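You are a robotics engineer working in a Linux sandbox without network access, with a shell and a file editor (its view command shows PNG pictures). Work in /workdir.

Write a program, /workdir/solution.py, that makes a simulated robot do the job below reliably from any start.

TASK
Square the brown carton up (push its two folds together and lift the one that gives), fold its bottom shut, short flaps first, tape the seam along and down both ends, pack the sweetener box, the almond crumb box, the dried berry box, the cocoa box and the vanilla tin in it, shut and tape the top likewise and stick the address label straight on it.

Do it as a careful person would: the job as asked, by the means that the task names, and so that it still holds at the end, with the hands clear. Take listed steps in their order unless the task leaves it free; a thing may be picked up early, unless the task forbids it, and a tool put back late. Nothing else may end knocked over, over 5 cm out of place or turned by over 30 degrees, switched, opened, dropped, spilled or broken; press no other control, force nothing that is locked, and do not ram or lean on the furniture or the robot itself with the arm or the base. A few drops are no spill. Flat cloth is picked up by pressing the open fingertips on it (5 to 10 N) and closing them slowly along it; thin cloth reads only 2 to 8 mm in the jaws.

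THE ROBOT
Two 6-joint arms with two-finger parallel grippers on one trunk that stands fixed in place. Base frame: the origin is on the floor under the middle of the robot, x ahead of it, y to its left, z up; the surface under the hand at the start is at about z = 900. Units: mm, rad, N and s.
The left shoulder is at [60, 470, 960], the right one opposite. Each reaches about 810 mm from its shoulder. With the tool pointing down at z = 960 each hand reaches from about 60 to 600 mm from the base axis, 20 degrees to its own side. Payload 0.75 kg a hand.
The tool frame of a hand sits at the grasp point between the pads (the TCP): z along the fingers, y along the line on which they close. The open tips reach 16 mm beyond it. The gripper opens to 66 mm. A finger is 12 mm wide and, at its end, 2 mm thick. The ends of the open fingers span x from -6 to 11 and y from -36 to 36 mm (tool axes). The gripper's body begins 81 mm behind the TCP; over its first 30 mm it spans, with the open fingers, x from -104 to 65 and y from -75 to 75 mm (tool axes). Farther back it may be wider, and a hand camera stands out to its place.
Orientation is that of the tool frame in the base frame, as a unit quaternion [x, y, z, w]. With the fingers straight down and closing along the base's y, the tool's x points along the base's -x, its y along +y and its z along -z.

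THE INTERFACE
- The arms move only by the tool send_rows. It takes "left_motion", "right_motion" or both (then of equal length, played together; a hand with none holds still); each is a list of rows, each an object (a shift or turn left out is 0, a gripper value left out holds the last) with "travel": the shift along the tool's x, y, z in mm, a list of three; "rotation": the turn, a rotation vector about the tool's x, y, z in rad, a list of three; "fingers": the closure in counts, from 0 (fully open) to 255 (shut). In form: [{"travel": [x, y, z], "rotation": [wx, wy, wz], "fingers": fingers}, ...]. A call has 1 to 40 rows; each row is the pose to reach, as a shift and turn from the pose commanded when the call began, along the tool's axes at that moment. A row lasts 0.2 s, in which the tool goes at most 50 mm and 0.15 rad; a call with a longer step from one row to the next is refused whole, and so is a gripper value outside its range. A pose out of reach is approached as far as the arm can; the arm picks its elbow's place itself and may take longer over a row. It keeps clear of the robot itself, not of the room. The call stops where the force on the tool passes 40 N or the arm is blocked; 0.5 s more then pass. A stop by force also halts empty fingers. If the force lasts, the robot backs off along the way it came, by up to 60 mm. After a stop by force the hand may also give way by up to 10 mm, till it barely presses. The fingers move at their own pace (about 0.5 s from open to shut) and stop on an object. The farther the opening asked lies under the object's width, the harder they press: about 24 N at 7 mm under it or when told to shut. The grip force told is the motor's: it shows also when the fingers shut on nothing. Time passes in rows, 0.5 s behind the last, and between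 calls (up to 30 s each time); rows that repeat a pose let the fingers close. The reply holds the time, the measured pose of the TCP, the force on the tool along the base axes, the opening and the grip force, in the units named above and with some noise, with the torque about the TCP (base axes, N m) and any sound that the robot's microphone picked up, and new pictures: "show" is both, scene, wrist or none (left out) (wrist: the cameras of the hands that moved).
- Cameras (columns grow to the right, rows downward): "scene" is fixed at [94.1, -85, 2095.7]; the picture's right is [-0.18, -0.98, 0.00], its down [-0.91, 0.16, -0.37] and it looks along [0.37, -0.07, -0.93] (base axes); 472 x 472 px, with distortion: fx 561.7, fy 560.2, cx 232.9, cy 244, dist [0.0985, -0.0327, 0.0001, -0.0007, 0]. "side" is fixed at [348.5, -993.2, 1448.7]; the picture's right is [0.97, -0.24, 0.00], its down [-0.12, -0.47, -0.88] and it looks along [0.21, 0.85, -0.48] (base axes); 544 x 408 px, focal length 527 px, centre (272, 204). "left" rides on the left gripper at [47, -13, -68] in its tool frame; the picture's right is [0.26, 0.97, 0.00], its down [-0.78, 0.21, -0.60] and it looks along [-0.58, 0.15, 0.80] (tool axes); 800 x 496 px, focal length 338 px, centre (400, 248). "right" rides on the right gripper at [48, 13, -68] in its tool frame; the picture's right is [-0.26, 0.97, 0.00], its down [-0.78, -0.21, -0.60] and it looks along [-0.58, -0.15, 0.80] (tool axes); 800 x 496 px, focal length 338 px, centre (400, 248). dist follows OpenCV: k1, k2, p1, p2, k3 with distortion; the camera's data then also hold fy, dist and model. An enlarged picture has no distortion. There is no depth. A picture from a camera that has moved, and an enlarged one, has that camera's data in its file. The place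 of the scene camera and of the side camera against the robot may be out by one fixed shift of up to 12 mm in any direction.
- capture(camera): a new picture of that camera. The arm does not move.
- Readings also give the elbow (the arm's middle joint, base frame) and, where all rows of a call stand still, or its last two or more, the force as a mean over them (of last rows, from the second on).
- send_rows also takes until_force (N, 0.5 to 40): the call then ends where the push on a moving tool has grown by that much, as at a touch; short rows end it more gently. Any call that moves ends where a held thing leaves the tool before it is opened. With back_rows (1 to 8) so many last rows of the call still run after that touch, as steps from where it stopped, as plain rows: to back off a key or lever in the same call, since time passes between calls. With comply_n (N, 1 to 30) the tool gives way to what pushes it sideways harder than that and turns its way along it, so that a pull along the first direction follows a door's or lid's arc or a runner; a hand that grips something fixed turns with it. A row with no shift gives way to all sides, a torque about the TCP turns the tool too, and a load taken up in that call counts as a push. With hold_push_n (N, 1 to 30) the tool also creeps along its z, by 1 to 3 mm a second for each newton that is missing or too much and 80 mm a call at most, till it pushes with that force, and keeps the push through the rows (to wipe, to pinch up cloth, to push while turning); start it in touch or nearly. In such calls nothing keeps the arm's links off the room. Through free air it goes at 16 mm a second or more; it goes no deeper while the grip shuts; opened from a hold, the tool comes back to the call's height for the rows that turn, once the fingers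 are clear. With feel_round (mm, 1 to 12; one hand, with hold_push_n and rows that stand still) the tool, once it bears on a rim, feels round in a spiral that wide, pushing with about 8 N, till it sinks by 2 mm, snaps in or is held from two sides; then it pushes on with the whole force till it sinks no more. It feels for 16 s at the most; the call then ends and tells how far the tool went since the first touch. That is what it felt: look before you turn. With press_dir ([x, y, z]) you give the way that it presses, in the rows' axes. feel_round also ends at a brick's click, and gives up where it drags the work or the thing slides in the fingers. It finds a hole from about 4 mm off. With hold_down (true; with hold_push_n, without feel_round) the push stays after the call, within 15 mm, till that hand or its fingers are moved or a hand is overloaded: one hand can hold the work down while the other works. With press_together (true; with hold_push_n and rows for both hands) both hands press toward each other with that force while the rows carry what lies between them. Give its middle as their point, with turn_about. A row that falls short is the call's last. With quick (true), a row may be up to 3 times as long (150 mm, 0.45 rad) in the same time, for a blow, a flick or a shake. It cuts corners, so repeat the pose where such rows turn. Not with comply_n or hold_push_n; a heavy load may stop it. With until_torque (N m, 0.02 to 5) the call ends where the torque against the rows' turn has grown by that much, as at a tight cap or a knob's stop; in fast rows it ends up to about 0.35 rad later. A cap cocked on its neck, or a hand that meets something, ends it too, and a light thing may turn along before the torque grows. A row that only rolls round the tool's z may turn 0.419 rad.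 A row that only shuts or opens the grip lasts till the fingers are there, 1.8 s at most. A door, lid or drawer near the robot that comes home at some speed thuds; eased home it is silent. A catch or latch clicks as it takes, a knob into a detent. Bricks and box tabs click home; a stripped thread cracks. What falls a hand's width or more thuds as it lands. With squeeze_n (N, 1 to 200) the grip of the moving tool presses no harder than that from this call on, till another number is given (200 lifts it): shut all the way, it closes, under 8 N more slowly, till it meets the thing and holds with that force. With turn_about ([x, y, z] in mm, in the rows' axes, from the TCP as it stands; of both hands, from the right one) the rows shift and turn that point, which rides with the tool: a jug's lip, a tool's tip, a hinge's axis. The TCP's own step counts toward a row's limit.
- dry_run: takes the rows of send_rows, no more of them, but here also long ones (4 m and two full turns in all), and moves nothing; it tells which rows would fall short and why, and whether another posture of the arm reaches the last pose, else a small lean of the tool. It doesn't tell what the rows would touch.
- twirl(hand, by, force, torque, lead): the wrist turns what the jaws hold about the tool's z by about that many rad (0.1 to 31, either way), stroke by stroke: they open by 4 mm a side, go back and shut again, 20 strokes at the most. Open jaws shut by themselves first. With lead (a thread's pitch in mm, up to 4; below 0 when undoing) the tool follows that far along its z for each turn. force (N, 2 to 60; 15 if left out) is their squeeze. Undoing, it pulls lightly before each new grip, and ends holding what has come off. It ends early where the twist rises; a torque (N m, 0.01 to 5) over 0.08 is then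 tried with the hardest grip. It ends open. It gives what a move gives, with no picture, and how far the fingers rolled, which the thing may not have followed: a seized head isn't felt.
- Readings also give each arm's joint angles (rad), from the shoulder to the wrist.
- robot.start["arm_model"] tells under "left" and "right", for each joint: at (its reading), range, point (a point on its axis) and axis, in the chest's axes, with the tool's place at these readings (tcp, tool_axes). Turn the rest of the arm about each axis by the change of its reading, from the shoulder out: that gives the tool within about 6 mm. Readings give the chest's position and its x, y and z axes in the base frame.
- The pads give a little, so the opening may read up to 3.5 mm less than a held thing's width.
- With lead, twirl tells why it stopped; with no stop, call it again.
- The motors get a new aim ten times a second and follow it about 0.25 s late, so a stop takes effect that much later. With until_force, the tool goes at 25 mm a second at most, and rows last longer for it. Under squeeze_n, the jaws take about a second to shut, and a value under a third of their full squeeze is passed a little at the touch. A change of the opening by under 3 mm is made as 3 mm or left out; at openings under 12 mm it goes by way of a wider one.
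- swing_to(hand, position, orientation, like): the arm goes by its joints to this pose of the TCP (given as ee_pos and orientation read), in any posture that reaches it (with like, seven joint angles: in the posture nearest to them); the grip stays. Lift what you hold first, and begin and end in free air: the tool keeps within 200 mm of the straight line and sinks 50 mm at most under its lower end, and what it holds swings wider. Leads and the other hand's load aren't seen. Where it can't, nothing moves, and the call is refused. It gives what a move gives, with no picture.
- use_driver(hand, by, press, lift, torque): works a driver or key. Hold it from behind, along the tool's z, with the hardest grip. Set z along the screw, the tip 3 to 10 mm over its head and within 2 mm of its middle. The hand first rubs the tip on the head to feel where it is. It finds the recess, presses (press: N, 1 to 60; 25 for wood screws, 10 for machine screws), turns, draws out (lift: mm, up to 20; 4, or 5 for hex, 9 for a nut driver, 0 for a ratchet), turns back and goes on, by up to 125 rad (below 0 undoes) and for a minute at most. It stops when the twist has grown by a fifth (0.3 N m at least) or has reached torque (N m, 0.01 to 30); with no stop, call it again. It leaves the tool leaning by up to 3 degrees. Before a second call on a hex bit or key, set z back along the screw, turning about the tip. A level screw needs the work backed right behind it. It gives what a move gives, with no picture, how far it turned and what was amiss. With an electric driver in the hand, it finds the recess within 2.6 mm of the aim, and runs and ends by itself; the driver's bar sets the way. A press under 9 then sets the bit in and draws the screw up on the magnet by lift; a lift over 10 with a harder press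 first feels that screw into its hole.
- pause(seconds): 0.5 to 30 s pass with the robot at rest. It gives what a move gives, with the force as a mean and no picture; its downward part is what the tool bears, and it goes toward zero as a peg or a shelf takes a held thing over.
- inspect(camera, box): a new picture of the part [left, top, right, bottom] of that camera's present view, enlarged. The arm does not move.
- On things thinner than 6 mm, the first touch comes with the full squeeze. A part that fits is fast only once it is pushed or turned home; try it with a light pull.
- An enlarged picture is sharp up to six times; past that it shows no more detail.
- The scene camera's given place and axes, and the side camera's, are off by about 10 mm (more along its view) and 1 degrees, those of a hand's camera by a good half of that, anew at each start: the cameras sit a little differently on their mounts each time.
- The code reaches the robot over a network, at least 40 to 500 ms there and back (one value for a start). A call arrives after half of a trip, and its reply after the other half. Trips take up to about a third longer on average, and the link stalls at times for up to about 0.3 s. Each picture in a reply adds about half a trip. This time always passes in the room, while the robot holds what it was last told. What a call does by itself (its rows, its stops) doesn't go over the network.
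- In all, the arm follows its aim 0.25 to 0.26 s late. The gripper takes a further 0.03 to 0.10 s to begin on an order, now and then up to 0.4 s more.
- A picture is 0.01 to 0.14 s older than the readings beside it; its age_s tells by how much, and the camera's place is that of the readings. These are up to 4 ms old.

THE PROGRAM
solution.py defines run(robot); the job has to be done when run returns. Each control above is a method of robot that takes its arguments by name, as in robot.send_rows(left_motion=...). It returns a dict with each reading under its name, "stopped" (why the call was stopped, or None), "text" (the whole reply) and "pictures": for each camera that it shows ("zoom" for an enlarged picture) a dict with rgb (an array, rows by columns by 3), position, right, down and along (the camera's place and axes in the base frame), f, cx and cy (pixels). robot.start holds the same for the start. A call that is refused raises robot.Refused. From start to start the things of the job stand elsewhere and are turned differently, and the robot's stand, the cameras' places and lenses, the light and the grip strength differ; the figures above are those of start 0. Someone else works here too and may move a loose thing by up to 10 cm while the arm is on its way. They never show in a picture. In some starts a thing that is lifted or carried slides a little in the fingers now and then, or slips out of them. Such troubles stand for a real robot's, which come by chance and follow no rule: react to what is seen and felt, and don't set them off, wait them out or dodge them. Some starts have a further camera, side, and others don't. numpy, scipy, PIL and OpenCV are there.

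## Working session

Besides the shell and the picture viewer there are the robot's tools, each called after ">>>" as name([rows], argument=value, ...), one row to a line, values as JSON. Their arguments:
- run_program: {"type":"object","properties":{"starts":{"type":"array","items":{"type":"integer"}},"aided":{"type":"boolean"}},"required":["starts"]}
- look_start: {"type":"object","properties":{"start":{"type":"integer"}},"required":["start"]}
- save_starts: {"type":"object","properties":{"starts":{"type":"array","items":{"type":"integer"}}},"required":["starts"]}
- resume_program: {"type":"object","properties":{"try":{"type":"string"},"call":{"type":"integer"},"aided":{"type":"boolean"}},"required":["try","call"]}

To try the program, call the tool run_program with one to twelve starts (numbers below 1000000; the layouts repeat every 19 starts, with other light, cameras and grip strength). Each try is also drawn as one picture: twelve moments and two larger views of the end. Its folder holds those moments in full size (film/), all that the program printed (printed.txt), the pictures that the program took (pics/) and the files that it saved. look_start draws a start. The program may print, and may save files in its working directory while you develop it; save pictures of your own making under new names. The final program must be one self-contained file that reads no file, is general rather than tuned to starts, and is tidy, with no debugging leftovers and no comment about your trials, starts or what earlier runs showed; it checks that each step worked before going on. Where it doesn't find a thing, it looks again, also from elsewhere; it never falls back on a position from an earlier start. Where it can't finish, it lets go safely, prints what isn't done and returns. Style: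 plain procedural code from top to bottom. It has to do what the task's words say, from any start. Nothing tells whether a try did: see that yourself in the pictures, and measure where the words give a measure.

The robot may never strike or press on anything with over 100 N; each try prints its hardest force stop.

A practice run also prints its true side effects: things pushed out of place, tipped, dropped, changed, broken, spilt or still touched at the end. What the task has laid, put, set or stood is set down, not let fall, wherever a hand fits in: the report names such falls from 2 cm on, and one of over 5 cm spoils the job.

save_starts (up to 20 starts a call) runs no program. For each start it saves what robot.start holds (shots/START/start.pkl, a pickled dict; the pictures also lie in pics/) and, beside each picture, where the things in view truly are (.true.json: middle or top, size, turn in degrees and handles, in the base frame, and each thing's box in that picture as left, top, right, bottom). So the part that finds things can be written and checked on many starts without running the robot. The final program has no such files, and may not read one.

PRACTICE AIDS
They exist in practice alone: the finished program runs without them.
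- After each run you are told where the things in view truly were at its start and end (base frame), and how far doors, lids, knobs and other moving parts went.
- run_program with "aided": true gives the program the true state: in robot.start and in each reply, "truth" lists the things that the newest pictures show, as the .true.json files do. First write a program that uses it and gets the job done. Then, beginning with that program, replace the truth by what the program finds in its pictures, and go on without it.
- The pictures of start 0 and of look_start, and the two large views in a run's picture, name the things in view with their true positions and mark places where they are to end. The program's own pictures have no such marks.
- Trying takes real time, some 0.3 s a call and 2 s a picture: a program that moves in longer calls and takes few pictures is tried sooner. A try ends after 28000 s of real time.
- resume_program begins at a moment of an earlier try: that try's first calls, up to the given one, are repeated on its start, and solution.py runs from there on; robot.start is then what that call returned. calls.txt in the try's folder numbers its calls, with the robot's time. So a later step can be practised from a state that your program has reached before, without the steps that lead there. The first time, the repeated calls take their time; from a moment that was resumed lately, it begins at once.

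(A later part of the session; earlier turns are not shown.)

```bash
cd /workdir; cat src/d_steps.py
```

```text
# ---------------------------------------------------------------- helpers for the steps

def back_off(hand, by, rise=0):
    """The pose that much farther back along the fingers, and higher."""
    return shifted(hand, -by * goal(hand)[1][:, 2] + rise * UP)


def moved_with(pose, old, new):
    """The pose of a hand that takes the frame old to new."""
    turn = new[1] @ old[1].T
    return new[0] + turn @ (pose[0] - old[0]), turn @ pose[1]


def plan_places():
    """Where the carton is squared and where it stands: right of the board, clear of the gun."""
    x = max(S['board'][0][0], 470)
    board_edge = S['board'][0][1] - BOARD[1] / 2
    gun_edge = S['gun'][0][1] + 63
    S['prying'] = max(455, S['edge'] + 165), min(board_edge - 18, -60)
    S['squaring'] = flat_frame(x - 35, min(board_edge - 62, 10), 0)
    S['creasing'] = flat_frame(x - 20, max(board_edge - 175, min(board_edge - 110, gun_edge + 270)), 0)
    centre = vec(x - 85, min(board_edge - 135, -170), TABLE)
    S['bench'] = centre, rz(heading(centre - SHOULDER['right']))
    S['turning'] = flat_frame(centre[0] + 10, max(centre[1] - 12, min(board_edge - 147, gun_edge + 305)), 18)
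    S['packing'] = vec(centre[0], min(board_edge - 255, -240), TABLE), S['bench'][1]


# ---------------------------------------------------------------- squaring the carton up

LIP, SLOT = 228.0, 185.0   # from the left fold: where the upper flap overhangs the lower, and where it is held
SKEW = -7                 # the right hand's turn in the plane of the flap that it holds


def at_flap(flat, along, depth, height, skew):
    """The open right hand with its lower fingertip that far in from the flat carton's near edge."""
    R = flat[1] @ aim(0, 32, -90) @ ry(skew)
    return at(flat, depth - FLAT_REACH, -along, height) - R[:, 1] * OPEN / 2, R, OPEN


def left_tip_at(points, azimuths):
    """The shut left hand with its fingertips at the first of some low points that leaves it room."""
    things, tilts = surroundings()[1:], [aim(*a) for a in itertools.product(azimuths, (58, 52, 47, 43), (0, 30, -30))]
    for point in points:
        rooms = [(clearance('left', point, R, 0, things), R) for R in tilts
                 if stretch('left', point + 15 * UP, R) < REACH - 2]
        room, R = max(rooms, key=lambda r: min(r[0], 16) - r[1][2, 2], default=(0, None))
        if room > 8:
            return point, R, 0


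def prying_way(flat, skew, table=0):
    """Along the table to the lower flap's edge, up over it, and in under the upper flap."""
    return [at_flap(flat, along, depth, table + height, turn) for along, depth, height, turn in (
        (LIP, -18, 4, skew), (LIP, -13, 1, skew), (LIP, 10, 1, skew), (LIP, 11, 4, skew), (LIP, 14, 7, skew),
        (LIP - 8, 21, 8, skew), (SLOT, 34, 10, SKEW))]


def plan_prying(flat):
    """The left hand's pose on the flat carton and the right hand's skew, if both hands get there."""
    def easy(p, R, _):
        q = inverse('right', p, R)
        return q is not None and q[4] > .25 and -2.6 < q[3] < 0 and stretch('right', p, R) > 190

    press = left_tip_at([at(flat, across, -along, 9) for along in (85, 70, 55, 42) for across in (-35, -85)],
                        range(-80, -29, 10))
    for skew in (-8, 0, 10, 20):
        if (press and at(flat, -18 - FLAT_REACH, -LIP, 0)[0] > S['edge'] + 8
                and all(easy(*pose) for pose in prying_way(flat, skew) + [at_flap(flat, LIP, -18, 110, skew)])):
            return press, skew


def touch_down(point):
    """Sets the shut right fingers down at a point, and gives their height there."""
    R = aim(heading(point - SHOULDER['right']), 82)
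    swing(right=(point + 110 * UP, R, 0))
    move(speed=25, right=(point + 16 * UP, R))
    settle('right')
    return lower_until_stopped('right', 35)


def turn_flat(flat):
    """Turns the flat carton straight by a push on one end of a long edge, where there is room for that."""
    middle, angle, pushes = at(flat, 0, -FLAT_HALF, 0), -4 - heading(flat[1][:, 0]), []
    for side, offset in itertools.product((1, -1), (155, 130, 105)):
        arm = flat[1] @ vec(-side * (FLAT_REACH + 7), -side * np.sign(angle) * offset, 0)
        travel = side * flat[1][:, 0] * np.radians(abs(angle)) * 115**2 / offset
        way = [middle + t * rz(t * angle / 2) @ travel + rz(t * angle) @ arm for t in np.linspace(0, 1, 5)]
        way.insert(0, way[0] - 16 * unit(travel))
        poses = [(p + 5 * UP, aim(heading(p - SHOULDER['right']), 82), 0) for p in way]
        if way[0][0] > S['edge'] + 10 and all(
                reachable('right', *p) and clearance('right', *p, surroundings()[1:]) > 14 for p in poses):
            pushes.append((abs((middle + travel)[0] - S['prying'][0]), way, middle + travel))
    if not pushes:
        return None
    _, way, middle = min(pushes, key=lambda push: push[0])
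    print('shove', way[0], way[-1], angle)  #D
    height = touch_down(way[0]) + 3 - TABLE
    R = goal('right')[1]
    move(speed=9, right=[(p + height * UP, R) for p in way])
    move(speed=25, right=[(way[-1] + 8 * unit(way[0] - way[1]) + up * UP, R) for up in (14, 130)])
    return middle + FLAT_HALF * rz(-4)[:, 1], rz(-4)


def beside_board(flat, x):
    """The flat carton with its middle at x, and as near to the board as it fits."""
    y = S['prying'][1] - FLAT_REACH * abs(flat[1][1, 0])
    return vec(x + FLAT_HALF * flat[1][0, 1], y, TABLE), flat[1]


def drag_flat(flat, target):
    """Presses on the flat carton's middle and slides it along."""
    print('shove drag', flat[0], target[0], heading(flat[1][:, 0]))  #D
    touch_down(at(flat, 0, -FLAT_HALF, 11))
    end = where('right')[0] + target[0] - flat[0]
    for _ in range(3):
        rest = (end - where('right')[0]) * (1, 1, 0)
        if norm(rest) > 3:
            move(speed=10, keep_trim=True, right=shifted('right', rest))
    lift_off('right', 120)
    return target


def pinch_upper_layer():
    """Holds the flat carton down, slides a finger between its layers and takes the upper long flap."""
    expected = None
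    for _ in range(8):
        flat = see_flat(expected)
        plan = plan_prying(flat)
        if plan is None:
            target = beside_board(flat, S['prying'][0])
            if abs(heading(flat[1][:, 0]) + 4) < 6 or plan_prying((target[0] - 6 * Y, target[1])):
                expected = drag_flat(flat, target)
            else:
                expected = turn_flat(flat) or drag_flat(flat, beside_board(flat, S['edge'] + 215))
            park('right')
            continue
        (point, R, _), skew = plan
        swing(left=above('left', (point, R, 0), 120), right=at_flap(flat, LIP, -18, 110, skew))
        move(speed=22, left=(point + 14 * UP, R), right=at_flap(flat, LIP, -18, 18, skew))
        settle('left', 'right')
        move(speed=8, keep_trim=True, left=[(point, R), (point, R, 0, -9 * UP)])
        lower_until_stopped('right', 38)
        tip, R = where('right')
        table = (tip + R[:, 1] * OPEN / 2)[2] - TABLE
        rep('left', 'press'); rep('right', 'table %.1f' % table); cart()  #D
        move(speed=4, keep_trim=True, right=prying_way(flat, skew, table))
        rep('right', 'in'); cart()  #D
        shut_slowly('right')
        rep('right', 'pinch'); cart()  #D
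        held = holds('right', CARD)
        if not held:
            jaws('right', OPEN)
            move(speed=10, right=[at_flap(flat, LIP, -30, table + 8, skew), at_flap(flat, LIP, -30, 110, skew)])
        if held:
            move(speed=6, right=shifted('right', -12 * UP))
        lift_off('left', 120)
        if held:
            return see_flat(flat)
        park('left', 'right')
    raise Failed('the upper layer of the flat carton could not be pinched')


def shut_slowly(hand):
    p, R, opening, _ = goal(hand)
    play({hand: [(p, R, opening * t) for t in np.linspace(1, 0, 8)[1:]]}, True)


def push_folds_together(flat):
    """Holds the left fold while the upper layer, with the right fold, is lifted and pushed at it."""
    move(speed=10, spin=2.5, right=moved_with(goal('right'), flat, S['squaring']))
    cart('placed')  #D
    along = S['squaring'][1][:, 1]
    stop = left_tip_at([at(S['squaring'], across, -15, 9) for across in (-30, -42, -60, -80)], (-75, -65, -55))
    require(stop, 'the left hand does not reach the left fold')
    point, R, _ = stop
    swing(left=above('left', stop, 110))
    move(speed=20, left=(point + 18 * UP, R))
    settle('left')
    move(speed=6, keep_trim=True, left=[(point, R), (point, R, 0, -8 * UP)])
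    rep('left', 'stop'); cart()  #D
    start, held = goal('right')[:2]

    def opened(angle, wall):
        outward = along * sin(wall) + UP * cos(wall)
        return {'right': (start + SHORT_WALL * (along * (1 - cos(angle)) + UP * sin(angle)), held),
                'left': (point + 17 * (along * (1 - cos(wall)) + UP * sin(wall)) + 4 * (outward - UP), R, 0,
                         -(8 - wall / 20) * unit(outward + UP))}

    move(speed=8, keep_trim=True, **together(opened(a, 0.85 * a) for a in range(12, 73, 12)))
    wait(6)
    rep('right', 'arc'); rep('left'); cart()  #D
    require(holds('right', CARD), 'the carton slipped from the fingers')
    move(speed=10, keep_trim=True, **together(opened(a, a) for a in (56, 40)))
    move(speed=12, left=above('left', (where('left')[0] + 12 * along, R, 0), 20),
         right=shifted('right', -35 * along + 15 * UP))
    cart('sprung')  #D
    lift_off('left', 110)
    park('left')


def crease_corners():
    """Leans the open tube on its left fold and bends it past square, so that it stays square."""
    def leaning(angle, roll, lift=0):
        frame = S['creasing'][0] + (lift + 1) * UP, rx(-roll)
        return (at(frame, -82, SHORT_WALL * (1 - cos(angle)) - SLOT, SHORT_WALL * sin(angle) + 6),
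                frame[1] @ aim(0, 10, -90) @ ry(SKEW))

    for _ in range(3):
        move(speed=20, spin=5, right=leaning(40, 60, 35))
        cart('leaning')  #D
        move(speed=11, spin=3.5, right=[leaning(*a) for a in (
            (40, 60), (55, 60), (75, 55), (95, 40), (115, 22), (130, 8), (149, 3))])
        wait(8)
        rep('right', 'over'); cart()  #D
        bent = lag('right')[2] < 26
        move(speed=12, right=[leaning(115, 4), leaning(90, 4, 10), leaning(90, 0, 50)])
        cart('hang')  #D
        require(holds('right', CARD), 'the carton slipped from the fingers')
        if bent:
            return
    raise Failed('the carton would not bend square')


def stand_bottom_up():
    """Turns the tube's near end up and stands it as near to its place as the arm reaches."""
    centre, axes = S['bench']

    def holding(back, lift, dip, along=60):
        return (at((centre, axes), SHORT_WALL / 2 - back, along, LID['bottom'] + 33 + lift),
                axes @ aim(0, dip, -90) @ ry(SKEW))

    while not reachable('right', *holding(8, 20, 88, 68)):
        centre = centre - 5 * axes[:, 0]
    p, R = goal('right')[:2]
    high = vec(p[0], (p[1] + holding(0, 0, 0)[0][1]) / 2, 1200)
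    move(speed=25, spin=5, right=[(high - 40 * UP, aim(5, 20, -90) @ ry(SKEW)),
                                  (high, aim(20, 50, -90) @ ry(SKEW)), holding(60, 85, 72)])
    cart('up')  #D
    move(speed=9, spin=3, right=[holding(40, 48, 80), holding(16, 28, 86), holding(8, 20, 88)])
    lower_until_stopped('right', 45, 4)
    rep('right', 'stood'); cart()  #D
    move(speed=5, right=[(where('right')[0] + shift * axes[:, 1], goal('right')[1]) for shift in (0, 8)])
    jaws('right', 22)
    move(speed=12, right=back_off('right', 55))
    cart('free')  #D
    del S['flat']
    S.update(carton=(centre, axes), end='bottom', flaps=np.zeros(4))
    park('right')


def holding_short_flap(end, side, across, angle=0, radius=52):
    out, up = on_flap(HALF_LENGTH, LID[end] + SHORT_HINGE, angle, radius)
    return at(S['carton'], across, side * out, up), S['carton'][1] @ rx(side * angle) @ aim(0, 82)


def pinch_short_flap(end, side, across):
    swing(right=(*holding_short_flap(end, side, across, 0, 108), 44))
    settle('right')
    move(speed=12, right=holding_short_flap(end, side, across))
    jaws('right', 0)
    return holds('right', CARD)


def drag_to(place):
    move(speed=9, spin=2.5, right=moved_with(goal('right'), S['carton'], place))
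    S['carton'] = place


def by_end_walls(frame, height, gap=0, force=0):
    """Both hands, shut, at the carton's end walls."""
    along, reach = frame[1][:, 1], HALF_LENGTH + CARD / 2 + gap
    return {'left': (at(frame, 0, reach, height), frame[1] @ aim(-90, 33), 0, -force * along),
            'right': (at(frame, 0, -reach, height), frame[1] @ aim(62, 40), 0, force * along)}


def by_long_walls(frame, height, gap=0, force=0):
    """The open right hand at the near wall, and the shut left one opposite the middle between its fingertips."""
    across, reach = frame[1][:, 0], HALF_WIDTH + 6 + gap
    return {'left': (at(frame, reach, 60, height), frame[1] @ aim(-110, 36), 0, -force * across),
            'right': (at(frame, -reach, 60, height), frame[1] @ aim(0, 48), OPEN, force * across)}


def slide_to(place, end, clamp):
    """Clamps the carton and moves it. Slanting fingertips slide on the card, so it follows only the way they press."""
    carton, height = S['carton'], LID[end] - 22
    swing(**{h: above(h, pose, 105) for h, pose in clamp(carton, height, 30).items()})
    move(speed=20, **clamp(carton, height, 20))
    settle('left', 'right', within=3)
    move(speed=6, keep_trim=True, **together([clamp(carton, height), clamp(carton, height, 0, 4)]))
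    move(speed=7, spin=2, **clamp(place, height, 0, 4))
    rel('left', 'slid'); rel('right'); cart()  #D
    move(speed=12, **together([clamp(place, height), clamp(place, height, 22),
                               {h: above(h, pose, 105) for h, pose in clamp(place, height, 30).items()}]))
    S['carton'] = place
    park('left', 'right')


def bring_to(place, end, short, long, within=16):
    """Finds the carton and, if need be, moves it to a place: by a short flap if they stand up."""
    aimed_turn = 0
    for attempt in range(5):
        carton = see_carton(end, short, long)
        across, along, _ = local(carton, place[0])
        turn = wrap(heading(place[1][:, 0]) - heading(carton[1][:, 0]))
        if max(abs(across), abs(along), abs(turn) * 2.5) < within * (1 + attempt / 4):
            return
        if not short:
            if pinch_short_flap(end, -1, 0):
                drag_to(place)
            jaws('right', 30)
            move(speed=15, right=shifted('right', 55 * UP))
            park('right')
        elif (max(abs(across), abs(turn) * 2.5) > min(abs(along), within)
              and stretch('left', *by_long_walls(carton, LID[end] - 22)['left'][:2]) < REACH + 12):
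            aimed_turn += np.clip(turn, -5, 5) * (attempt > 0)
            slide_to((place[0], rz(aimed_turn) @ place[1]), end, by_long_walls)
        else:
            slide_to((at(carton, 0, along, 0), place[1]), end, by_end_walls)
    raise Failed('the carton could not be brought to its place')


def square_up():
    plan_places()
    push_folds_together(pinch_upper_layer())
    ckpt('open')  #D
    crease_corners()
    stand_bottom_up()


# ---------------------------------------------------------------- folding flaps

SPLAY = 35   # how far the top's long flaps rest outward while the carton is packed


def on_short_flap(end, side, angle, radius, opening=OPEN):
    """The right hand, upright, with its inner fingertip on a short flap and its outer one off the carton."""
    out, up = on_flap(HALF_LENGTH, LID[end] + SHORT_HINGE, angle, radius, 1.5)
    return at(S['carton'], 20, side * (out + opening / 2), up), S['carton'][1] @ aim(0, 80), opening


def crease_short_flap(end, side):
    """Presses a short flap far in, as it springs back by two fifths: at its wall, or else down to the items."""
    squeeze = [on_short_flap(end, side, 130 + 22 * t, 42, OPEN - 45 * t) for t in np.linspace(0, 1, 8)]
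    if end == 'top':
        squeeze = [on_short_flap(end, side, angle, 44) for angle in (133, 138, 143)]
    move(speed=7, right=[on_short_flap(end, side, a, r) for a, r in ((90, 46), (112, 43), (130, 42))])
    cart('130')  #D
    play({'right': squeeze})
    wait(9)
    rep('right', 'squeezed'); cart()  #D
    play({'right': squeeze[::-2] + squeeze[:1]})
    move(speed=15, right=[on_short_flap(end, side, *a) for a in ((105, 42), (80, 42), (35, 100), (20, 108))])
    cart('free')  #D


def bend_short_flap(end, side, long):
    """Pinches a short flap, draws the carton to its place by it, and bends it half way in."""
    for _ in range(3):
        see_carton(end, 0, long)
        bent = pinch_short_flap(end, side, 22)
        if bent:
            drag_to(S['bench'])
            move(speed=8, spin=4, right=[holding_short_flap(end, side, 22, a) for a in range(10, 51, 10)])
            wait(3)
            rep('right', 'bent'); cart()  #D
            bent = width('right') < 8
            move(speed=9, spin=5, right=[holding_short_flap(end, side, 22, a) for a in (40, 28 * bent)])
        jaws('right', 26)
        move(speed=15, right=back_off('right', 60))
        cart('free')  #D
        park('right')
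        if bent:
            return
    raise Failed('a short flap would not bend')


def push_short_flaps_in(end, bent):
    """Pushes both short flaps in at once, so that the light carton stays where it is."""
    def left(angle, radius, outside=4):
        out, up = on_flap(HALF_LENGTH, LID[end] + SHORT_HINGE, angle, radius, outside)
        force = S['carton'][1] @ vec(0, -cos(angle), -sin(angle)) * max(0, angle - 25) / 25
        return at(S['carton'], 20, out, up), S['carton'][1] @ aim(-90, 37, 90), 0, force

    def right(angle, radius, outside=0):
        p, R, opening = on_short_flap(end, -1, angle, radius)
        return p - outside * S['carton'][1][:, 1], R, opening

    swing(left=left(0, 110, 70), right=right(0, 110, 10))
    move(speed=20, left=left(bent - 15, 54, 14), right=right(bent - 15, 54, 12))
    settle('left', 'right')
    cart('ready')  #D
    angles = range(bent - 5, 81, 10)
    move(speed=6, left=[left(a, 54 - a / 15) for a in angles],
         right=[right(a, 54 - a / 15, max(0, 7 - max(a, 20) / 4)) for a in angles])
    cart('80')  #D
    move(speed=6, left=left(100, 47), right=right(90, 46))
    rep('left', 'in')  #D
    crease_short_flap(end, -1)
    move(speed=15, left=[left(80, 47)[:3], left(50, 50)[:3], left(20, 70, 70)])
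    park('left', 'right')


def fold_short_flap(end, side, rest):
    swing(right=on_short_flap(end, side, rest - 25, 110))
    move(speed=20, right=on_short_flap(end, side, rest - 12, 50))
    settle('right')
    move(speed=7, right=[on_short_flap(end, side, angle, 47) for angle in range(int(rest) + 10, 80, 20)])
    crease_short_flap(end, side)
    park('right')


def fold_short_flaps(end, long):
    """Folds both short flaps, while the long ones stand at that angle."""
    for side in (1, -1):
        bend_short_flap(end, side, long)
    see_carton(end, 25, long)
    push_short_flaps_in(end, 25)
    see_carton(end, 70, long)
    fold_short_flap(end, 1, 60)
    for _ in range(3):
        see_carton(end, 70, long)
        side, rest = min(zip((1, -1), S['flaps'][1::2]), key=lambda flap: flap[1])
        if rest > 58:
            return
        fold_short_flap(end, side, rest)
    require(rest > 40, 'a short flap would not stay in')


def by_long_flap(end, hand, inward, up, push=(0, 0)):
    """The shut left hand by the far flap, or the open right one by the near flap; it pushes inward and down."""
    side, axes = MIRROR[hand], S['carton'][1]
    R, opening = (aim(-90, 36), 0) if hand == 'left' else (aim(0, 88), OPEN - 6)
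    return (at(S['carton'], side * (inward - HALF_WIDTH), 60, LID[end] + LONG_HINGE + up), axes @ R, opening,
            axes @ vec(side * push[0], 0, -push[1]))


def on_long_flap(end, hand, angle, outside=0, newtons=0):
    out, up = on_flap(0, 0, angle, 56, 7 - max(angle, 0) / 18 + outside)
    return by_long_flap(end, hand, -out, up, (newtons * cos(angle), newtons * sin(angle)))


def crease_long_flap(end, hand, rest, backed_at, newtons):
    """Folds a long flap shut and lets it spring back, while the other hand backs the opposite side."""
    other = next(h for h in SHOULDER if h != hand)

    def backing(gap, push=0):
        return by_long_walls(S['carton'], LID[end] + backed_at, gap, push)[other]

    def pushing(pose):
        return {hand: pose, other: backing(0, 0.75 * abs(pose[3] @ S['carton'][1][:, 0]))}

    edge = FLAP * sin(min(rest, 0))
    way = [by_long_flap(end, hand, inward, 50, (push, push / 3))
           for inward, push in ((edge - 40, 0), (edge - 16, 0), (edge / 2 - 5, 5), (8, 6), (27, newtons - 2))]
    if rest > 25:
        way = [on_long_flap(end, hand, rest - 12, outside) for outside in (22, 4)]
    swing(**{h: by_long_flap(end, h, -50 + edge * (h == hand), 115) for h in SHOULDER})
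    move(speed=20, **{hand: way[0], other: backing(24)})
    settle('left', 'right', within=5)
    move(speed=6, keep_trim=True, **together(map(pushing, way[1:])))
    rel(hand, 'broken'); rel(other); cart()  #D
    move(speed=5, keep_trim=True, **together(pushing(on_long_flap(end, hand, angle, 0, newtons))
                                             for angle in (45, 55, 65, 80, 93) if angle > rest))
    rel(hand, 'shut'); rel(other); cart()  #D
    wait(4)
    move(speed=12, **{hand: [on_long_flap(end, hand, *a) for a in ((88,), (70, 5), (50, 10), (20, 30))],
                      other: [backing(0), backing(0), backing(0), backing(25)]})
    cart('gable')  #D
    move(**{h: by_long_flap(end, h, -50, 115) for h in SHOULDER})
    park('left', 'right')


def fold_long_flap(end, hand, backed_at):
    """Creases the near flap with the right hand or the far one with the left, until it is seen to stay bent."""
    side = NEAR if hand == 'right' else FAR
    for newtons in (8.5, 11, 13, None):
        rest = see_long_flap(end, side)
        if rest > 47:
            return
        require(newtons, 'a long flap would not fold')
        centre, axes = S['carton']
        turn = wrap(heading(S['bench'][1][:, 0]) - heading(axes[:, 0]))
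        S['carton'] = centre, rz(np.clip(turn, -7, 7)) @ axes
        crease_long_flap(end, hand, rest, backed_at, newtons)
        S['flaps'][side] = 50


def fold_bottom():
    fold_short_flaps('bottom', 0)
    ckpt('short')  #D
    fold_long_flap('bottom', 'right', 6)
    fold_long_flap('bottom', 'left', -14)


def trap_short_flaps(rest):
    """Wedges the top's short flaps down with the open right hand, while the left bends the far flap over them."""
    carton = S['carton']
    gap, R = at(carton, -30, 0, LID['top'] + SHORT_HINGE), carton[1] @ aim(0, 80)

    def holding(angle, back=0):
        out, up = on_flap(HALF_WIDTH, LID['top'] + LONG_HINGE, angle, 46)
        axes = carton[1] @ ry(-angle) @ aim(-90, 26)
        return at(carton, out, 72, up) - back * axes[:, 2], axes

    swing(right=(gap + 110 * UP, R, OPEN), left=(*holding(rest, 110), 44))
    move(speed=20, right=(gap + 32 * UP, R), left=holding(rest, 55))
    settle('left', 'right', within=2.5)
    move(speed=8, right=(gap - 27 * UP, R), left=holding(rest))
    jaws('left', 0)
    rel('right', 'wedge'); rel('left'); cart()  #D
    if holds('left', CARD):
        move(speed=7, spin=3.5, left=[holding(angle) for angle in np.linspace(rest, 72, 12)[1:]])
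        wait(5)
        rel('left', 'bent'); rep('left'); cart()  #D
        move(speed=9, spin=5, left=[holding(angle) for angle in (60, 50, 40)])
        rest = 40
    jaws('left', 24)
    move(speed=15, left=holding(rest, 75), right=(gap + 40 * UP, R))
    cart('free')  #D
    move(left=shifted('left', 70 * UP), right=(gap + 110 * UP, R))
    park('left', 'right')


def fold_top():
    see_board()
    plan_places()
    fold_short_flaps('top', -SPLAY)
    ckpt('topshort')  #D
    for attempt in range(4):
        rest = see_long_flap('top', FAR)
        if rest > 28:
            break
        require(attempt < 3, 'the short flaps would not stay down')
        trap_short_flaps(rest)
        S['flaps'][FAR] = 35
    ckpt('trapped')  #D
    fold_long_flap('top', 'right', -20)
    fold_long_flap('top', 'left', -20)
```

```bash
cd /workdir; cat src/e_tape.py
```

```text
# ---------------------------------------------------------------- taping

GRIP = aim(0, 46, 180)                             # the right hand's axes in the gun's frame
UPRIGHT = vec([0, 0, -1], [0, -1, 0], [-1, 0, 0])  # the upright gun's axes in the carton's frame
HOLDING_FORCE = 21.0
ROLLER_OUT = HALF_LENGTH + CARD / 2 + ROLLER_RADIUS  # from the carton's middle to the roller on an end wall
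END_LEAN = {1: -84, -1: 44}   # how the gun leans on the carton's left and right end


def at_handle(gun, rise=0):
    return at(gun, *HANDLE) + rise * UP, gun[1] @ GRIP


def graspable(gun):
    """The gun's frame, turned about the handle as far as the wrist's range demands."""
    for turn in (0, -4, 4, -8, 8, -12, 12):
        turned = at(gun, *HANDLE) - gun[1] @ rz(turn) @ HANDLE, gun[1] @ rz(turn)
        if all(reachable('right', *at_handle(turned, rise)) for rise in (0, 150)):
            return turned
    raise Failed('the tape gun is out of reach')


def take_gun():
    for _ in range(5):
        lying = see_gun()
        S['gun'] = gun = graspable(lying)
        swing(right=(*at_handle(gun, 150), OPEN))
        move(right=at_handle(gun, 55))
        settle('right')
        if still_there(lying, find_gun(look_by_hand('right'), lying[0], 60), (24, 15)):
            move(speed=12, right=at_handle(gun))
            settle('right')
            jaws('right', 0)
        rep('right', 'gun'); tell('gun')  #D
        if holds('right', 22.5):
            S['right'].update(lever=GRIP.T @ (ROLLER - HANDLE), centre=GRIP.T @ (ROLL / 2 - HANDLE), weight=GUN_WEIGHT)
            move(speed=20, right=at_handle(gun, 150))
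            rep('right', 'lifted'); tell('gun')  #D
            if holds('right', 22.5):
                return
        S['right'].update(EMPTY)
        move(right=[(*goal('right')[:2], OPEN), at_handle(gun, 150)])
        park('right')
    raise Failed('the tape gun could not be taken')


def put_gun_back():
    swing(speed=35, right=at_handle(S['gun'], 210))
    move(right=at_handle(S['gun'], 40))
    move(speed=8, right=at_handle(S['gun'], 6))
    S['right'].update(EMPTY)
    move(speed=4, right=at_handle(S['gun'], 2))
    rep('right', 'gun down'); tell('gun')  #D
    jaws('right', OPEN)
    move(speed=20, right=at_handle(S['gun'], 150))
    tell('gun', 'left')  #D
    park('right')


def roller_at(along, height, lean, press=(0, 0), across=0, turn=0):
    """The right hand with the gun's roller at a place in the carton's frame, pressing along and up.

    The gun gives in the fingers under that force, so the hand turns on by as much.
    """
    force, axes = vec(0, *press), S['carton'][1] @ rz(turn)
    moment = np.cross(rx(lean) @ UPRIGHT @ (ROLLER - HANDLE), force)[0]
    p = at(S['carton'], across, along, height) - axes @ rx(lean) @ UPRIGHT @ S['held'][1].T @ at(S['held'], *ROLLER)
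    return p, axes @ rx(lean + moment * GUN_GIVE) @ UPRIGHT @ S['held'][1].T, 0, axes @ force


def find_roller(end):
    """Holds the gun beside the carton, and looks how it sits in the hand."""
    S['held'] = -GRIP.T @ HANDLE, GRIP.T
    swing(speed=35, right=roller_at(-220, LID[end] + 70, 10))
    for along, height, lean in ((-165, -20, END_LEAN[-1]), (-190, 20, 55)):
        move(right=roller_at(along, LID[end] + height, lean))
        tips, R = where('right')
        gun = tips + R @ S['held'][0], R @ S['held'][1]
        seen = find_held_gun(look(at(gun, 70, -10, 0), 190), gun)
        if seen:
            dev_found('held gun', seen)  #D
            S['held'] = (seen[0] - tips) @ R, R.T @ seen[1]
            return
    raise Failed('the tape gun was not seen in the hand')


def roll(along, height, lean, press=(0, 0), follow=0.0, across=0, turn=0, speed=7):
    """Takes the roller to a place and gives how much farther it gets, along and up, than in free air.

    By the share to follow, the later places shift to where the pressed surface is felt to be.
    """
    S['roller'] = along, height, lean
    across, along, height = S['felt'] - S['free'] + (across + norm(press) * 0.7, along, height)
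    move(speed=speed, spin=5, keep_trim=True, right=roller_at(along, height, lean, press, across, turn))
    ahead = lag('right') @ S['carton'][1] - S['free']
    dev_roller((*S['roller'], press, turn, S['felt'], S['free']))  #D
    require(holds('right', 25), 'the tape gun slipped')
    require(norm(ahead) < 30, 'the tape gun is caught')
    if not any(press):
        S['free'] = S['free'] + np.clip(ahead, -6, 6)
    elif follow:
        direction = unit(vec(0, *press))
        S['felt'] = S['felt'] + follow * direction * np.clip(ahead @ direction, -9, 9)
    return ahead[1:]


def rips():
    """How many lengths of tape were heard to come off the roll."""
    return S['heard'].count('rip')


def roll_on_wall(side, height, newtons, follow=0.0, across=0, turn=0):
    """Rolls to a height on the left (1) or right (-1) end wall, and counts the tape that is heard to stick."""
    before = rips()
    ahead = roll(side * ROLLER_OUT, height, END_LEAN[side], (-side * newtons, 0), follow, across, turn + 1 + side)
    S['on ends'][side] += rips() - before
    return ahead


def roll_over_end(side, heights, lengths):
    """Rolls over an end wall, and to and fro with the gun turned a little till enough tape is heard to stick."""
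    for way, newtons, across, turn in ((1, 4.7, 0, 0), (-1, 5.4, 5, 4 * side), (1, 5.4, -5, -4 * side),
                                       (-1, 6, 9, 0), (1, 6, 0, 8 * side)):
        for height in heights[::way]:
            if way > 0 or S['on ends'][side] < lengths:
                roll_on_wall(side, height, newtons, 0.8, across, turn)
        if S['on ends'][side] >= lengths:
            return


def roll_up_to_edge(side, lid, heights, lengths=9):
    """Rolls on up an end wall until enough tape sticks or the roller runs over the edge, and tells if it did."""
    for height in heights:
        if S['on ends'][side] >= lengths:
            break
        ahead = roll_on_wall(side, lid + height, 4.5)
        if -side * ahead[0] > 9:
            S['felt'][2] += np.clip(height + ahead[1] - ROLLER_RADIUS - 4, -20, 25)
            return True
    return False


def roll_up_right_end(lid):
    roll(-ROLLER_OUT - 14, lid - 44, END_LEAN[-1])
    roll_over_end(-1, lid - vec(44, 40, 27, 17), 2)
    require(roll_up_to_edge(-1, lid, range(-8, 46, 7)), 'the tape gun missed the edge of the lid')


def roll_on_lid(lid, along, lean, follow=1.0, across=0, harder=0):
    return roll(along, lid + ROLLER_RADIUS, lean, (0, -np.interp(lean, (10, 30), (6, 4.5)) - harder), follow, across)


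def roll_along_lid(lid, bare, *places):
    """Rolls from the first place through the others, and goes back where a bare part isn't heard to take tape."""
    across = harder = 0
    for last, place in zip(places, places[1:]):
        before = rips()
        roll_on_lid(lid, *place, 1, across, harder)
        for retry in ((across, 1.3), (8, 1.3), (-8, 1.3)):
            if rips() == before and any(last[0] - 10 < along < place[0] for along in bare):
                for way_point in (last, place):
                    roll_on_lid(lid, *way_point, 0.5, *retry)
                if rips() > before:
                    across, harder = retry


def roll_down_left_end(lid):
    """Rolls off the lid's edge and down the end wall, and tips the blade onto the tape."""
    level = roll_on_lid(lid, 90, -14, 0)
    for along in range(99, 160, 9):
        ahead = roll_on_lid(lid, along, -14, 0)
        if (ahead - level) @ (1, -1) > 8:
            break
    S['felt'][1] += np.clip(along + ahead[0] - ROLLER_OUT, -22, 28)
    ckpt('edge')  #D
    roll(ROLLER_OUT + 12, lid + 4, -35, speed=10)
    roll(ROLLER_OUT + 18, lid - 16, END_LEAN[1], speed=10)
    roll(ROLLER_OUT + 16, lid - 42, END_LEAN[1], turn=2)
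    for height in lid - vec(42, 40, 30):
        roll_on_wall(1, height, 4.5, 0.8)
    felt = S['felt'][2]
    if roll_up_to_edge(1, lid, range(-21, 22, 7), 3):
        roll(ROLLER_OUT + 16, S['roller'][1] + felt - S['felt'][2], END_LEAN[1], turn=2, speed=10)
        roll(ROLLER_OUT + 16, lid - 26, END_LEAN[1], turn=2, speed=10)
    roll_over_end(1, lid - vec(26, 41, 56), 3)
    ckpt('cut')  #D
    for lean in (-60, -42, -36, -30, -24, -18):
        roll(ROLLER_OUT, lid - 54, lean, (-3, 0), speed=12)
        if 'snap' in S['heard']:
            break


def withdraw_gun(lid):
    """Takes the gun off the carton and away to the right, and then the left hand."""
    along, height, lean = S['roller']
    if abs(along) >= ROLLER_OUT:
        along = np.sign(along) * (ROLLER_OUT + 25) + S['felt'][1]
        move(speed=8, keep_trim=True, right=roller_at(along, height + S['felt'][2], lean))
    move(speed=20, right=[roller_at(along, lid + 45, -48 if along > 90 else lean, across=-25 * (along > 0)),
                          roller_at(min(along, -60), lid + 70, 0), roller_at(-220, lid + 70, 10)])
    move(speed=12, left=[(where('left')[0], *goal('left')[1:3]), back_off('left', 30, 12), back_off('left', 45, 50)])
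    cart('taped')  #D
    park('left')


def hold_seam(end):
    """Presses both long flaps shut near the left end, with a finger of the left hand on each."""
    point, R = at(S['carton'], 0, 72, LID[end]), S['carton'][1] @ aim(-90, 33)
    swing(left=above('left', (point, R, 56), 100))
    move(speed=15, left=(point + 58 * UP, R))
    settle('left', within=3)
    move(speed=7, left=[(point + 36 * UP, R), (point + 5 * UP, R, 56, -9 * UP), (point + 8 * UP, R, 36, -12 * UP)])
    press_down('left', HOLDING_FORCE)
    rel('left', 'seam'); cart()  #D


def hold_far_flap(end):
    """Moves the left hand out of the gun's way, to press on the far flap."""
    point, R = at(S['carton'], 58, 60, LID[end] + 3), S['carton'][1] @ aim(-134, 31)
    move(speed=12, left=[(where('left')[0], *goal('left')[1:3]), (where('left')[0] + 25 * UP, goal('left')[1], 24)])
    cart('let go')  #D
    move(speed=20, spin=8, left=[(at(S['carton'], 30, 95, LID[end] + 35), S['carton'][1] @ aim(-105, 35)),
                                 (point + 20 * UP, R)])
    settle('left', within=3)
    move(speed=7, left=[(point + 4 * UP, R), (point + 4 * UP, R, 24, -8 * UP)])
    press_down('left', HOLDING_FORCE - 4)
    rel('left', 'far flap'); cart()  #D


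def lay_tape(end, bare):
    """Rolls the tape up the right end, along the seam and down the left end, and cuts it there."""
    lid = LID[end]
    S.update(felt=np.zeros(3), free=np.zeros(3), roller=(-ROLLER_OUT - 18, lid - 42, END_LEAN[-1]))
    move(speed=15, right=roller_at(*S['roller']))
    settle('right', within=3)
    hold_seam(end)
    ckpt('hover' + end)  #D
    S['heard'].clear()
    try:
        roll_up_right_end(lid)
        roll(-78, lid + ROLLER_RADIUS + 14, 32)
        roll_on_lid(lid, -76, 30)
        roll_along_lid(lid, bare, (-76, 30), (-50, 18), (-22, 6), (6, 0))
        hold_far_flap(end)
        roll_along_lid(lid, bare, (6, 0), (34, -6), (62, -10), (88, -14))
        roll_down_left_end(lid)
    except Failed as trouble:
        print('Taping was broken off:', trouble)
    print('   heard', rips(), S['on ends'], 'snap' in S['heard'])  #D
    withdraw_gun(lid)


def tape(end):
    """Tapes the seam, and goes over it again where the tape is seen or heard to be missing."""
    bare, S['on ends'] = SEAM, {-1: 0, 1: 0}
    for _ in range(3):
        if _ == 2 and not S.get('dry'): return print('! TAPE INCOMPLETE', end, bare, S['on ends'])  #D
        bring_to(S['bench'], end, 90, S['flaps'][::2])
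        take_gun()
        try:
            find_roller(end)
            ckpt('gun' + end)  #D
            lay_tape(end, bare)
        finally:
            put_gun_back()
        bare = see_bare_seam(end)
        dev_show(end)  #D
        if not bare and min(S['on ends'].values()) >= 2:
            return
    raise Failed(f'the {end} could not be taped all along')
```

```bash
cd /workdir; cat src/b_world.py src/c3_seeing.py src/g_label.py
```

```text
# ---------------------------------------------------------------- the things

TABLE = 900.0
WALL, FLAP, CARD = 96.0, 72.0, 3.0
LONG_WALL, SHORT_WALL = 210.0, 145.0    # from fold to fold
HALF_LENGTH, HALF_WIDTH = 107.0, 74.0   # from the carton's middle to the middle of its walls
LID = {'bottom': 171.0, 'top': 101.0}   # height of that end of the carton while it is up
LONG_HINGE, SHORT_HINGE = -1.5, -5.5    # the hinges' heights against that
FLOOR = 7.0
SEAM = range(-95, 100, 10)
FAR, LEFT_END, NEAR, RIGHT_END = range(4)   # the order in which walls and flaps are listed
FLAT_REACH = WALL / 2 + FLAP            # from the flat carton's middle line to its flaps' edges
FLAT_HALF = (LONG_WALL + SHORT_WALL) / 2
FLAT = vec(2 * FLAT_REACH, 2 * FLAT_HALF + 4, 7)

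# Length, width and height of each item, and its place in the carton (across, along).
ITEMS = {'sweetener box': (vec(85, 48, 36), (31, -50)),
         'almond crumb box': (vec(85, 48, 36), (31, 50)),
         'dried berry box': (vec(62, 42, 34), (-36, -63)),
         'cocoa box': (vec(62, 42, 34), (-36, 63)),
         'vanilla tin': (vec(43, 43, 40), (-36, 0))}
BOARD = vec(300, 320, 14)
LABEL = vec(114, 76)
LABEL_HEIGHT = 89.0

# The tape gun's frame: x from the handle to the roller, z along the roller.
ROLL, ROLL_RADIUS = vec(37, 9, 0), 54.0
ROLLER, ROLLER_RADIUS = vec(141.5, -50.4, 0), 12.0
HANDLE = vec(-38, -18.6, -14)
GUN_HEIGHT, GUN_WEIGHT = 29.0, 2.7
GUN_GIVE = 0.008   # degrees by which it turns in the fingers for each N mm


def level(point, z):
    return vec(point[0], point[1], z)


def flat_frame(x, y, azimuth, z=TABLE):
    return vec(x, y, z), rz(azimuth)


def standing(frame, size, *offset):
    """A block that stands on a frame's origin, or at an offset from it."""
    return block(at(frame, *(offset or (0, 0, 0))) + UP * size[2] / 2, frame[1], size)


def on_flap(half, hinge, angle, radius, outside=0):
    """Distance from the carton's middle, and height, of a point of a flap bent inward."""
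    return (half - radius * sin(angle) + outside * cos(angle),
            hinge + radius * cos(angle) + outside * sin(angle))


def carton_blocks(frame, end, angles, shear=0):
    """The carton's walls, and its upper flaps at their angles."""
    walls, flaps = [], []
    for k, angle in enumerate(angles):
        half, length, hinge = ((HALF_WIDTH, HALF_LENGTH, LONG_HINGE), (HALF_LENGTH, HALF_WIDTH, SHORT_HINGE))[k % 2]
        axes, top = frame[1] @ rz(90 * k + shear * (k % 2)), LID[end] + hinge
        foot = frame[0] + half * frame[1] @ rz(90 * k + shear * (1 - k % 2))[:, 0]
        out, up = on_flap(0, top, angle, FLAP / 2)
        walls.append(standing((foot, axes), (CARD, 2 * length, top)))
        flaps.append(block(at((foot, axes), out, 0, up), axes @ ry(-angle), (CARD, 2 * length - 5, FLAP)))
    return walls + flaps


def surroundings(but=None):
    """The table, the things behind the board and the things of the job beside the carton, as blocks."""
    behind = vec(S['board'][0][0] + BOARD[0] / 2 + 25, 0, TABLE), ry(30)
    return [block((S['edge'] + 500, 0, TABLE - 50), np.eye(3), (1000, 3000, 100)),
            block(at(behind, 50, 0, 150), behind[1], (100, 3000, 400)),
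            standing(S['board'], BOARD),
            standing(S['label'], (120, 118, LABEL_HEIGHT), 26, 0, -LABEL_HEIGHT),
            block(S['label'][0], S['label'][1], (*LABEL, 4)),
            standing(S['gun'], (307, 125, 2 * GUN_HEIGHT), 0, 0, -GUN_HEIGHT),
            *(standing(S[name], size) for name, (size, _) in ITEMS.items() if name != but and name in S)]

# ---------------------------------------------------------------- looking for things

def other_views(centre, radius):
    """Pictures of a place from farther round and from elsewhere."""
    yield look()
    if 'side' in S['fixed']:
        yield look(centre, radius + 120, 'side')
    for hand in sorted(SHOULDER, key=lambda h: norm(centre - SHOULDER[h])):
        if norm(goal(hand)[0] - PARK[hand][0]) < 1 and norm(centre - SHOULDER[hand]) < 750:
            out = unit((centre - SHOULDER[hand]) * (1, 1, 0))
            swing(**{hand: above(hand, (level(centre, TABLE) - 90 * out, aim(heading(out), 88), OPEN), 290)})
            view = look_by_hand(hand)
            park(hand)
            yield view


def find(what, finder, centre, radius, reach, view=None):
    """Looks for a thing where it is expected, then farther round and from elsewhere."""
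    found = view and finder(view, centre, reach) or finder(look(centre, radius), centre, reach)
    if not found:
        rough = next(filter(None, (finder(other, centre, reach + 250) for other in other_views(centre, radius))), None)
        require(rough, f'the {what} was not found')
        found = finder(look(rough[0], radius), rough[0], 50) or rough
    dev_found(what, found)  #D
    return found


def see_flat(expected=None):
    """The flat carton's frame, with the origin in the middle of its left fold."""
    centre = at(expected, 0, -FLAT_HALF, 0) if expected else S['flat'][0]
    S['flat'] = find('flat carton', find_flat, centre, 280, 110)
    return nudged(S['flat'], 0, FLAT_HALF, 0)


def see_gun():
    S['gun'] = find('tape gun', find_gun, S['gun'][0], 230, 130)
    return S['gun']


def see_label(view=None):
    S['label'] = find('label', find_label, S['label'][0], 170, 110, view)
    return S['label']


def see_item(name, view=None):
    centre, reach = (S[name][0], 125) if name in S else (S['board'][0], 200)
    S[name] = find(name, lambda *a: find_item(name, *a), centre, reach + 60, reach, view)


def see_board(names=()):
    """Finds the board, the label on it and some items."""
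    view = look(at(S['board'], 0, 0, 40), 250)
    S['board'] = find('board', find_board, S['board'][0], 300, 110, view)
    see_label(view)
    for name in names:
        see_item(name, view)


def survey():
    """Finds all the things of the job, in front of the robot."""
    view = look()
    S['flat'] = find('flat carton', find_flat, vec(480, -200, TABLE), 500, 300, view)
    S['board'] = find('board', find_board, at(S['flat'], 0, 330, 0), 450, 250, view)
    S['edge'] = find_counter_edge(view, S['board'][0])
    S['label'] = find('label', find_label, S['board'][0], 300, 220, view)
    S['gun'] = find('tape gun', find_gun, at(S['flat'], 0, 0, GUN_HEIGHT) - 350 * Y, 300, 220)
    see_board(ITEMS)
    print('   edge %.0f' % S['edge'])  #D


def see_carton(end, short, long, limits=None):
    """Finds the standing carton. Its upper short and long flaps are expected at those angles, the long within limits."""
    angles = np.ravel(np.transpose([np.broadcast_to(long, 2), (short, short)])) * 1.
    low, high = angles + np.outer((-1, 1), (24, 36) * 2) * (angles[::2].min() < 85)
    if limits:
        low[::2], high[::2] = limits

    def finder(view, centre, reach):
        S['carton view'] = view
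        return find_carton(view, (level(centre, TABLE), S['carton'][1]), end, angles, low, np.minimum(high, 93), min(reach, 160))

    S['end'] = end
    origin, axes, S['flaps'] = find('carton', finder, at(S['carton'], 0, 0, 100), 210, 60)
    S['carton'] = origin, axes
    return S['carton']


def see_long_flap(end, side):
    see_carton(end, 85, S['flaps'][::2], (-52, 64))
    return S['flaps'][side]


def see_bare_seam(end):
    """Where the seam has no tape."""
    carton = see_carton(end, 90, 90)
    bare = bare_places(S.pop('carton view'), carton, end)
    print('   bare', bare)  #D
    if len(bare) > len(SEAM) / 2:
        see_carton(end, 90, 53, (35, 93))
    return bare


def bottom_is_up():
    """Whether the taped bottom shows on top of the carton."""
    lid, turn = at(S['carton'], 0, 0, LID['bottom']), heading(S['carton'][1][:, 0])
    view = look(lid, 220)
    score = match(view, colour(view, 'tape'), [rectangle(48, 190)], lid, 80, turn + np.arange(-30, 31, 5))[1]
    print('   bottom up %.2f' % score)  #D
    return score > .45


def still_there(frame, seen, within):
    """Whether a hand's camera shows a thing where it is taken to be, or a second look from above has put it there."""
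    print('   ahead', seen and local(frame, seen[0]), SC.get('ahead'), SC.get('gun'))  #D
    again = 'doubted' in S and norm(S.pop('doubted') - frame[0]) < 8
    if again or seen and (np.abs(local(frame, seen[0])[:2]) < within).all():
        return True
    S['doubted'] = frame[0]
    return False


# ---------------------------------------------------------------- calibration
# The scene camera is a little off its given place, and the joints off their readings.
# Both errors are fitted to where the camera sees the fingertips, and to where these touch down.

CAMERA_DOUBT = vec(8, 8, 13, .8, .8, .6)
ARM_DOUBT = vec(*np.radians((1.2, .6, .5, 3, 1.5, 0)), 5, 5, 5)
SEEN_TIP = vec(2.8, 0, -3)   # the middle of the fingertips' outline in the tool's axes


def light_spots():
    """Bare places on the board and on the flat carton."""
    return ([at(S['board'], x, y, BOARD[2]) for x, y in ((0, -50), (-10, -110))]
            + [at(S['flat'], x, y, FLAT[2]) for x, y in ((-40, 100), (45, 70), (-30, -95))])


def clear_way(hand, pose):
    return min(clearance(hand, *step, surroundings()) for step in joint_path(hand, pose)) > 35


def showing_poses(hand, count):
    """Poses as unlike as can be, in which the camera sees the shut fingers from the side, over a light spot."""
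    options, things = [], surroundings()
    for spot, rise, turn, dip, roll in itertools.product(
            light_spots(), (150, 230, 310), range(-70, 71, 35), (8, 30, 52), (-90, 90)):
        ray = unit(S['fixed']['scene']['eye'] - spot)
        p = spot + ray * rise / ray[2]
        R = aim(heading(p - SHOULDER[hand]) + turn, dip, roll)
        q = inverse(hand, p, R)
        if (q is not None and 230 < stretch(hand, p, R) < REACH - 15 and q[4] > .3 and abs(q[3]) < 2.2
                and abs(q[5]) < 2.7 and abs(R[:, 2] @ ray) < .66 and clearance(hand, p, R, 0, things) > 55):
            options.append((q * (2.5, 2, 2, 1, 1.3, 0), (p, R, 0)))
    chosen = []
    while options and len(chosen) < count:
        options.sort(key=lambda option: min((norm(option[0] - other[0]) for other in chosen), default=option[0][3]))
        option = options.pop()
        if clear_way(hand, option[1]):
            chosen.append(option)
    return [pose for _, pose in chosen]


def sight_fingertips(hand):
    """Shows the fingertips to the camera in several poses; gives the readings and where they are seen."""
    poses, sightings = showing_poses(hand, 8), []
    while poses:
        poses.sort(key=lambda pose: -np.abs(inverse(hand, *pose[:2]) - S[hand]['q']).max())
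        pose = poses.pop()
        if not clear_way(hand, pose):
            park(hand)
        swing(**{hand: pose})
        view = look(pose[0], 105)
        seen = find_fingertips(view, hand)
        if seen is not None:
            sightings.append((hand, as_read(hand), view, pixels(view, seen)))
    park(hand)
    require(len(sightings) > 3, f'the camera does not see the {hand} hand')
    return sightings


def touch_spot(hand):
    """Sets the fingertips down on a spot of known height; gives the reading and that height, if one is in reach."""
    spots = light_spots() + [at(S['board'], x, y, BOARD[2]) for x in range(0, -131, -26) for y in range(-135, 136, 27)]
    for (dip, turn), spot in itertools.product(((80, 0), (60, 0), (45, 0), (45, -30), (45, 30)), spots):
        pose = spot + 16 * UP, aim(heading(spot - SHOULDER[hand]) + turn, dip), 0
        if reachable(hand, spot + 60 * UP, pose[1]) and clearance(hand, *pose, surroundings()[3:]) > 22:
            swing(**{hand: above(hand, pose, 150)})
            move(**{hand: pose})
            lower_until_stopped(hand, 45)
            touch = hand, as_read(hand), spot[2]
            lift_off(hand, 150, 30)
            park(hand)
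            return [touch]
    return []


def fit_errors(sightings, touches):
    upright = [(hand, inverse(hand, SHOULDER[hand] + rz(MIRROR[hand] * turn)[:, 0] * far, aim(0, 90)))
               for hand in SHOULDER for turn in (0, 50) for far in (300, 520)]

    def errors(shares):
        return {'scene': shares[:6] * CAMERA_DOUBT, 'left': shares[6:15] * ARM_DOUBT, 'right': shares[15:] * ARM_DOUBT}

    def residuals(shares):
        error, out = errors(shares), []
        for hand, reading, view, seen in sightings:
            p = at(true_pose(hand, reading, error[hand]), *SEEN_TIP)
            out += [*(pixels(corrected(view, error['scene']), p) - seen) * norm(p - view['eye']) / view['f'] / 1.2]
        for hand, reading, height in touches:
            p, R = true_pose(hand, reading, error[hand])
            out.append((p[2] + 2.5 * R[2, 0] - 6 * abs(R[2, 0]) - height) / 1.2)
        for hand, q in upright:
            out += [*true_pose(hand, (np.zeros(3), np.eye(3), q), error[hand])[0] / 8]
        return [*out, *shares]

    fit = least_squares(residuals, np.zeros(24), loss='soft_l1', f_scale=2, ftol=1e-4)
    misses = norm(fit.fun[:2 * len(sightings)].reshape(-1, 2), axis=1)
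    if misses.max() > 7 and len(sightings) > 10:
        del sightings[misses.argmax()]
        return fit_errors(sightings, touches)
    S['error'].update(errors(fit.x))
    print('   calibration', len(sightings), (1.2 * fit.fun[:2 * len(sightings) + len(touches)]).round().astype(int), S['error']['scene'], *(np.append(np.degrees(S['error'][h][:5]), S['error'][h][6:]) for h in SHOULDER))  #D


def calibrate():
    park('left', 'right')
    survey()
    sightings = [sighting for hand in SHOULDER for sighting in sight_fingertips(hand)]
    fit_errors(sightings, [])
    survey()
    fit_errors(sightings, [touch for hand in SHOULDER for touch in touch_spot(hand)])
    survey()

# ---------------------------------------------------------------- the label

def peel_label():
    """Pinches the label's free end with the left hand and draws it off its feeder."""
    def before(label, back, rise):
        return at(label, 15 - LABEL[0] / 2 - back, 0, rise), label[1] @ aim(0, 25, 90), 30

    label = see_label()
    swing(left=before(label, 60, 110))
    for _ in range(3):
        move(speed=20, left=before(label, 45, 20))
        expected, label = label, see_label()
        if norm(label[0] - expected[0]) < 12:
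            break
        move(left=[before(expected, 60, 80), before(label, 60, 80)])
    move(speed=12, left=before(label, 26, 8))
    settle('left')
    move(speed=6, left=before(label, 0, 0))
    settle('left')
    jaws('left', 0)
    move(speed=7, left=before(label, 50, 5)[:2])
    move(speed=12, left=before(label, 100, 65)[:2])
    rep('left', 'peeled'); tell('address')  #D
    move(left=shifted('left', 60 * UP))


def laying_label(frame, along, height, dip, opening=0):
    """The left hand with the label's end, over the lid."""
    return at(frame, 0, LABEL[0] / 2 - 5 + along, LID['top'] + height), frame[1] @ aim(-90, dip, 90), opening


def fetch_label():
    """Holds the label over the lid; gives the carton's frame, turned and shifted by how the label sits in the hand."""
    for _ in range(3):
        carton = see_carton('top', 90, 90)
        peel_label()
        swing(speed=30, left=laying_label(carton, 20, 130, 15))
        move(speed=15, left=laying_label(carton, 0, 85, 15))
        settle('left')
        end = where('left')[0] + 15 * carton[1][:, 1], carton[1] @ rz(-90)
        seen = find_held_label(look(at(carton, 0, 0, 130), 160), end)
        print('   held label', SC['held label'], SC['numbers'], seen and (local(end, seen[0]), heading(seen[1][:, 0]) - heading(end[1][:, 0]))); tell('address', 'over'); cart()  #D
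        if seen and norm(seen[0] - end[0]) < 40:
            turn = rz(np.clip(wrap(heading(end[1][:, 0]) - heading(seen[1][:, 0])), -12, 12))
            tips = at(carton, -local(end, seen[0])[1] / 2, LABEL[0] / 2 - 5, 0)
            return tips - (LABEL[0] / 2 - 5) * (turn @ carton[1])[:, 1], turn @ carton[1]
        move(left=laying_label(carton, 20, 130, 15))
        park('left')
    raise Failed('the label could not be peeled off')


def stick_label():
    """Lays the label along the lid, pins it with the right hand while the left lets go, and smooths it."""
    frame, carton = fetch_label(), S['carton']

    def on_label(across, along, height, force=0):
        return at(carton, across, along, LID['top'] + height), carton[1] @ aim(40, 62), 0, -force * UP

    move(speed=7, left=[laying_label(frame, *way) for way in ((-13, 50, 15), (-5, 25, 22), (0, 4, 24))])
    rep('left', 'laid'); tell('address')  #D
    swing(right=on_label(0, 0, 90))
    move(speed=15, right=on_label(0, 0, 14))
    move(speed=6, right=[on_label(0, 0, 2), on_label(0, 0, 2, 7)])
    move(left=laying_label(frame, 0, 9, 24, 11))
    move(speed=4, left=laying_label(frame, 35, 9, 24, 11))
    tell('address', 'out')  #D
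    move(speed=15, left=laying_label(frame, 80, 70, 24, 11))
    park('left')
    for across, along in ((0, 52), (24, 52), (24, -36), (-24, -36), (-24, 52)):
        move(speed=14, right=[(where('right')[0] + 8 * UP, goal('right')[1]), on_label(across, along, 10)])
        move(speed=6, right=[on_label(across, along, 2), on_label(across, along, 2, 6)])
    move(speed=15, right=[(where('right')[0] + up * UP, goal('right')[1]) for up in (0, 90)])
    tell('address', 'stuck'); cart()  #D
    park('right')
    lid, straight = at(carton, 0, 0, LID['top']), heading(carton[1][:, 1])
    label = find('label', lambda *a: find_label(*a, lid[2], straight + np.arange(-30, 31, 3)), lid, 160, 50)
    require(abs(wrap(heading(label[1][:, 0]) - straight, 180)) < 10, 'the label is askew')
```

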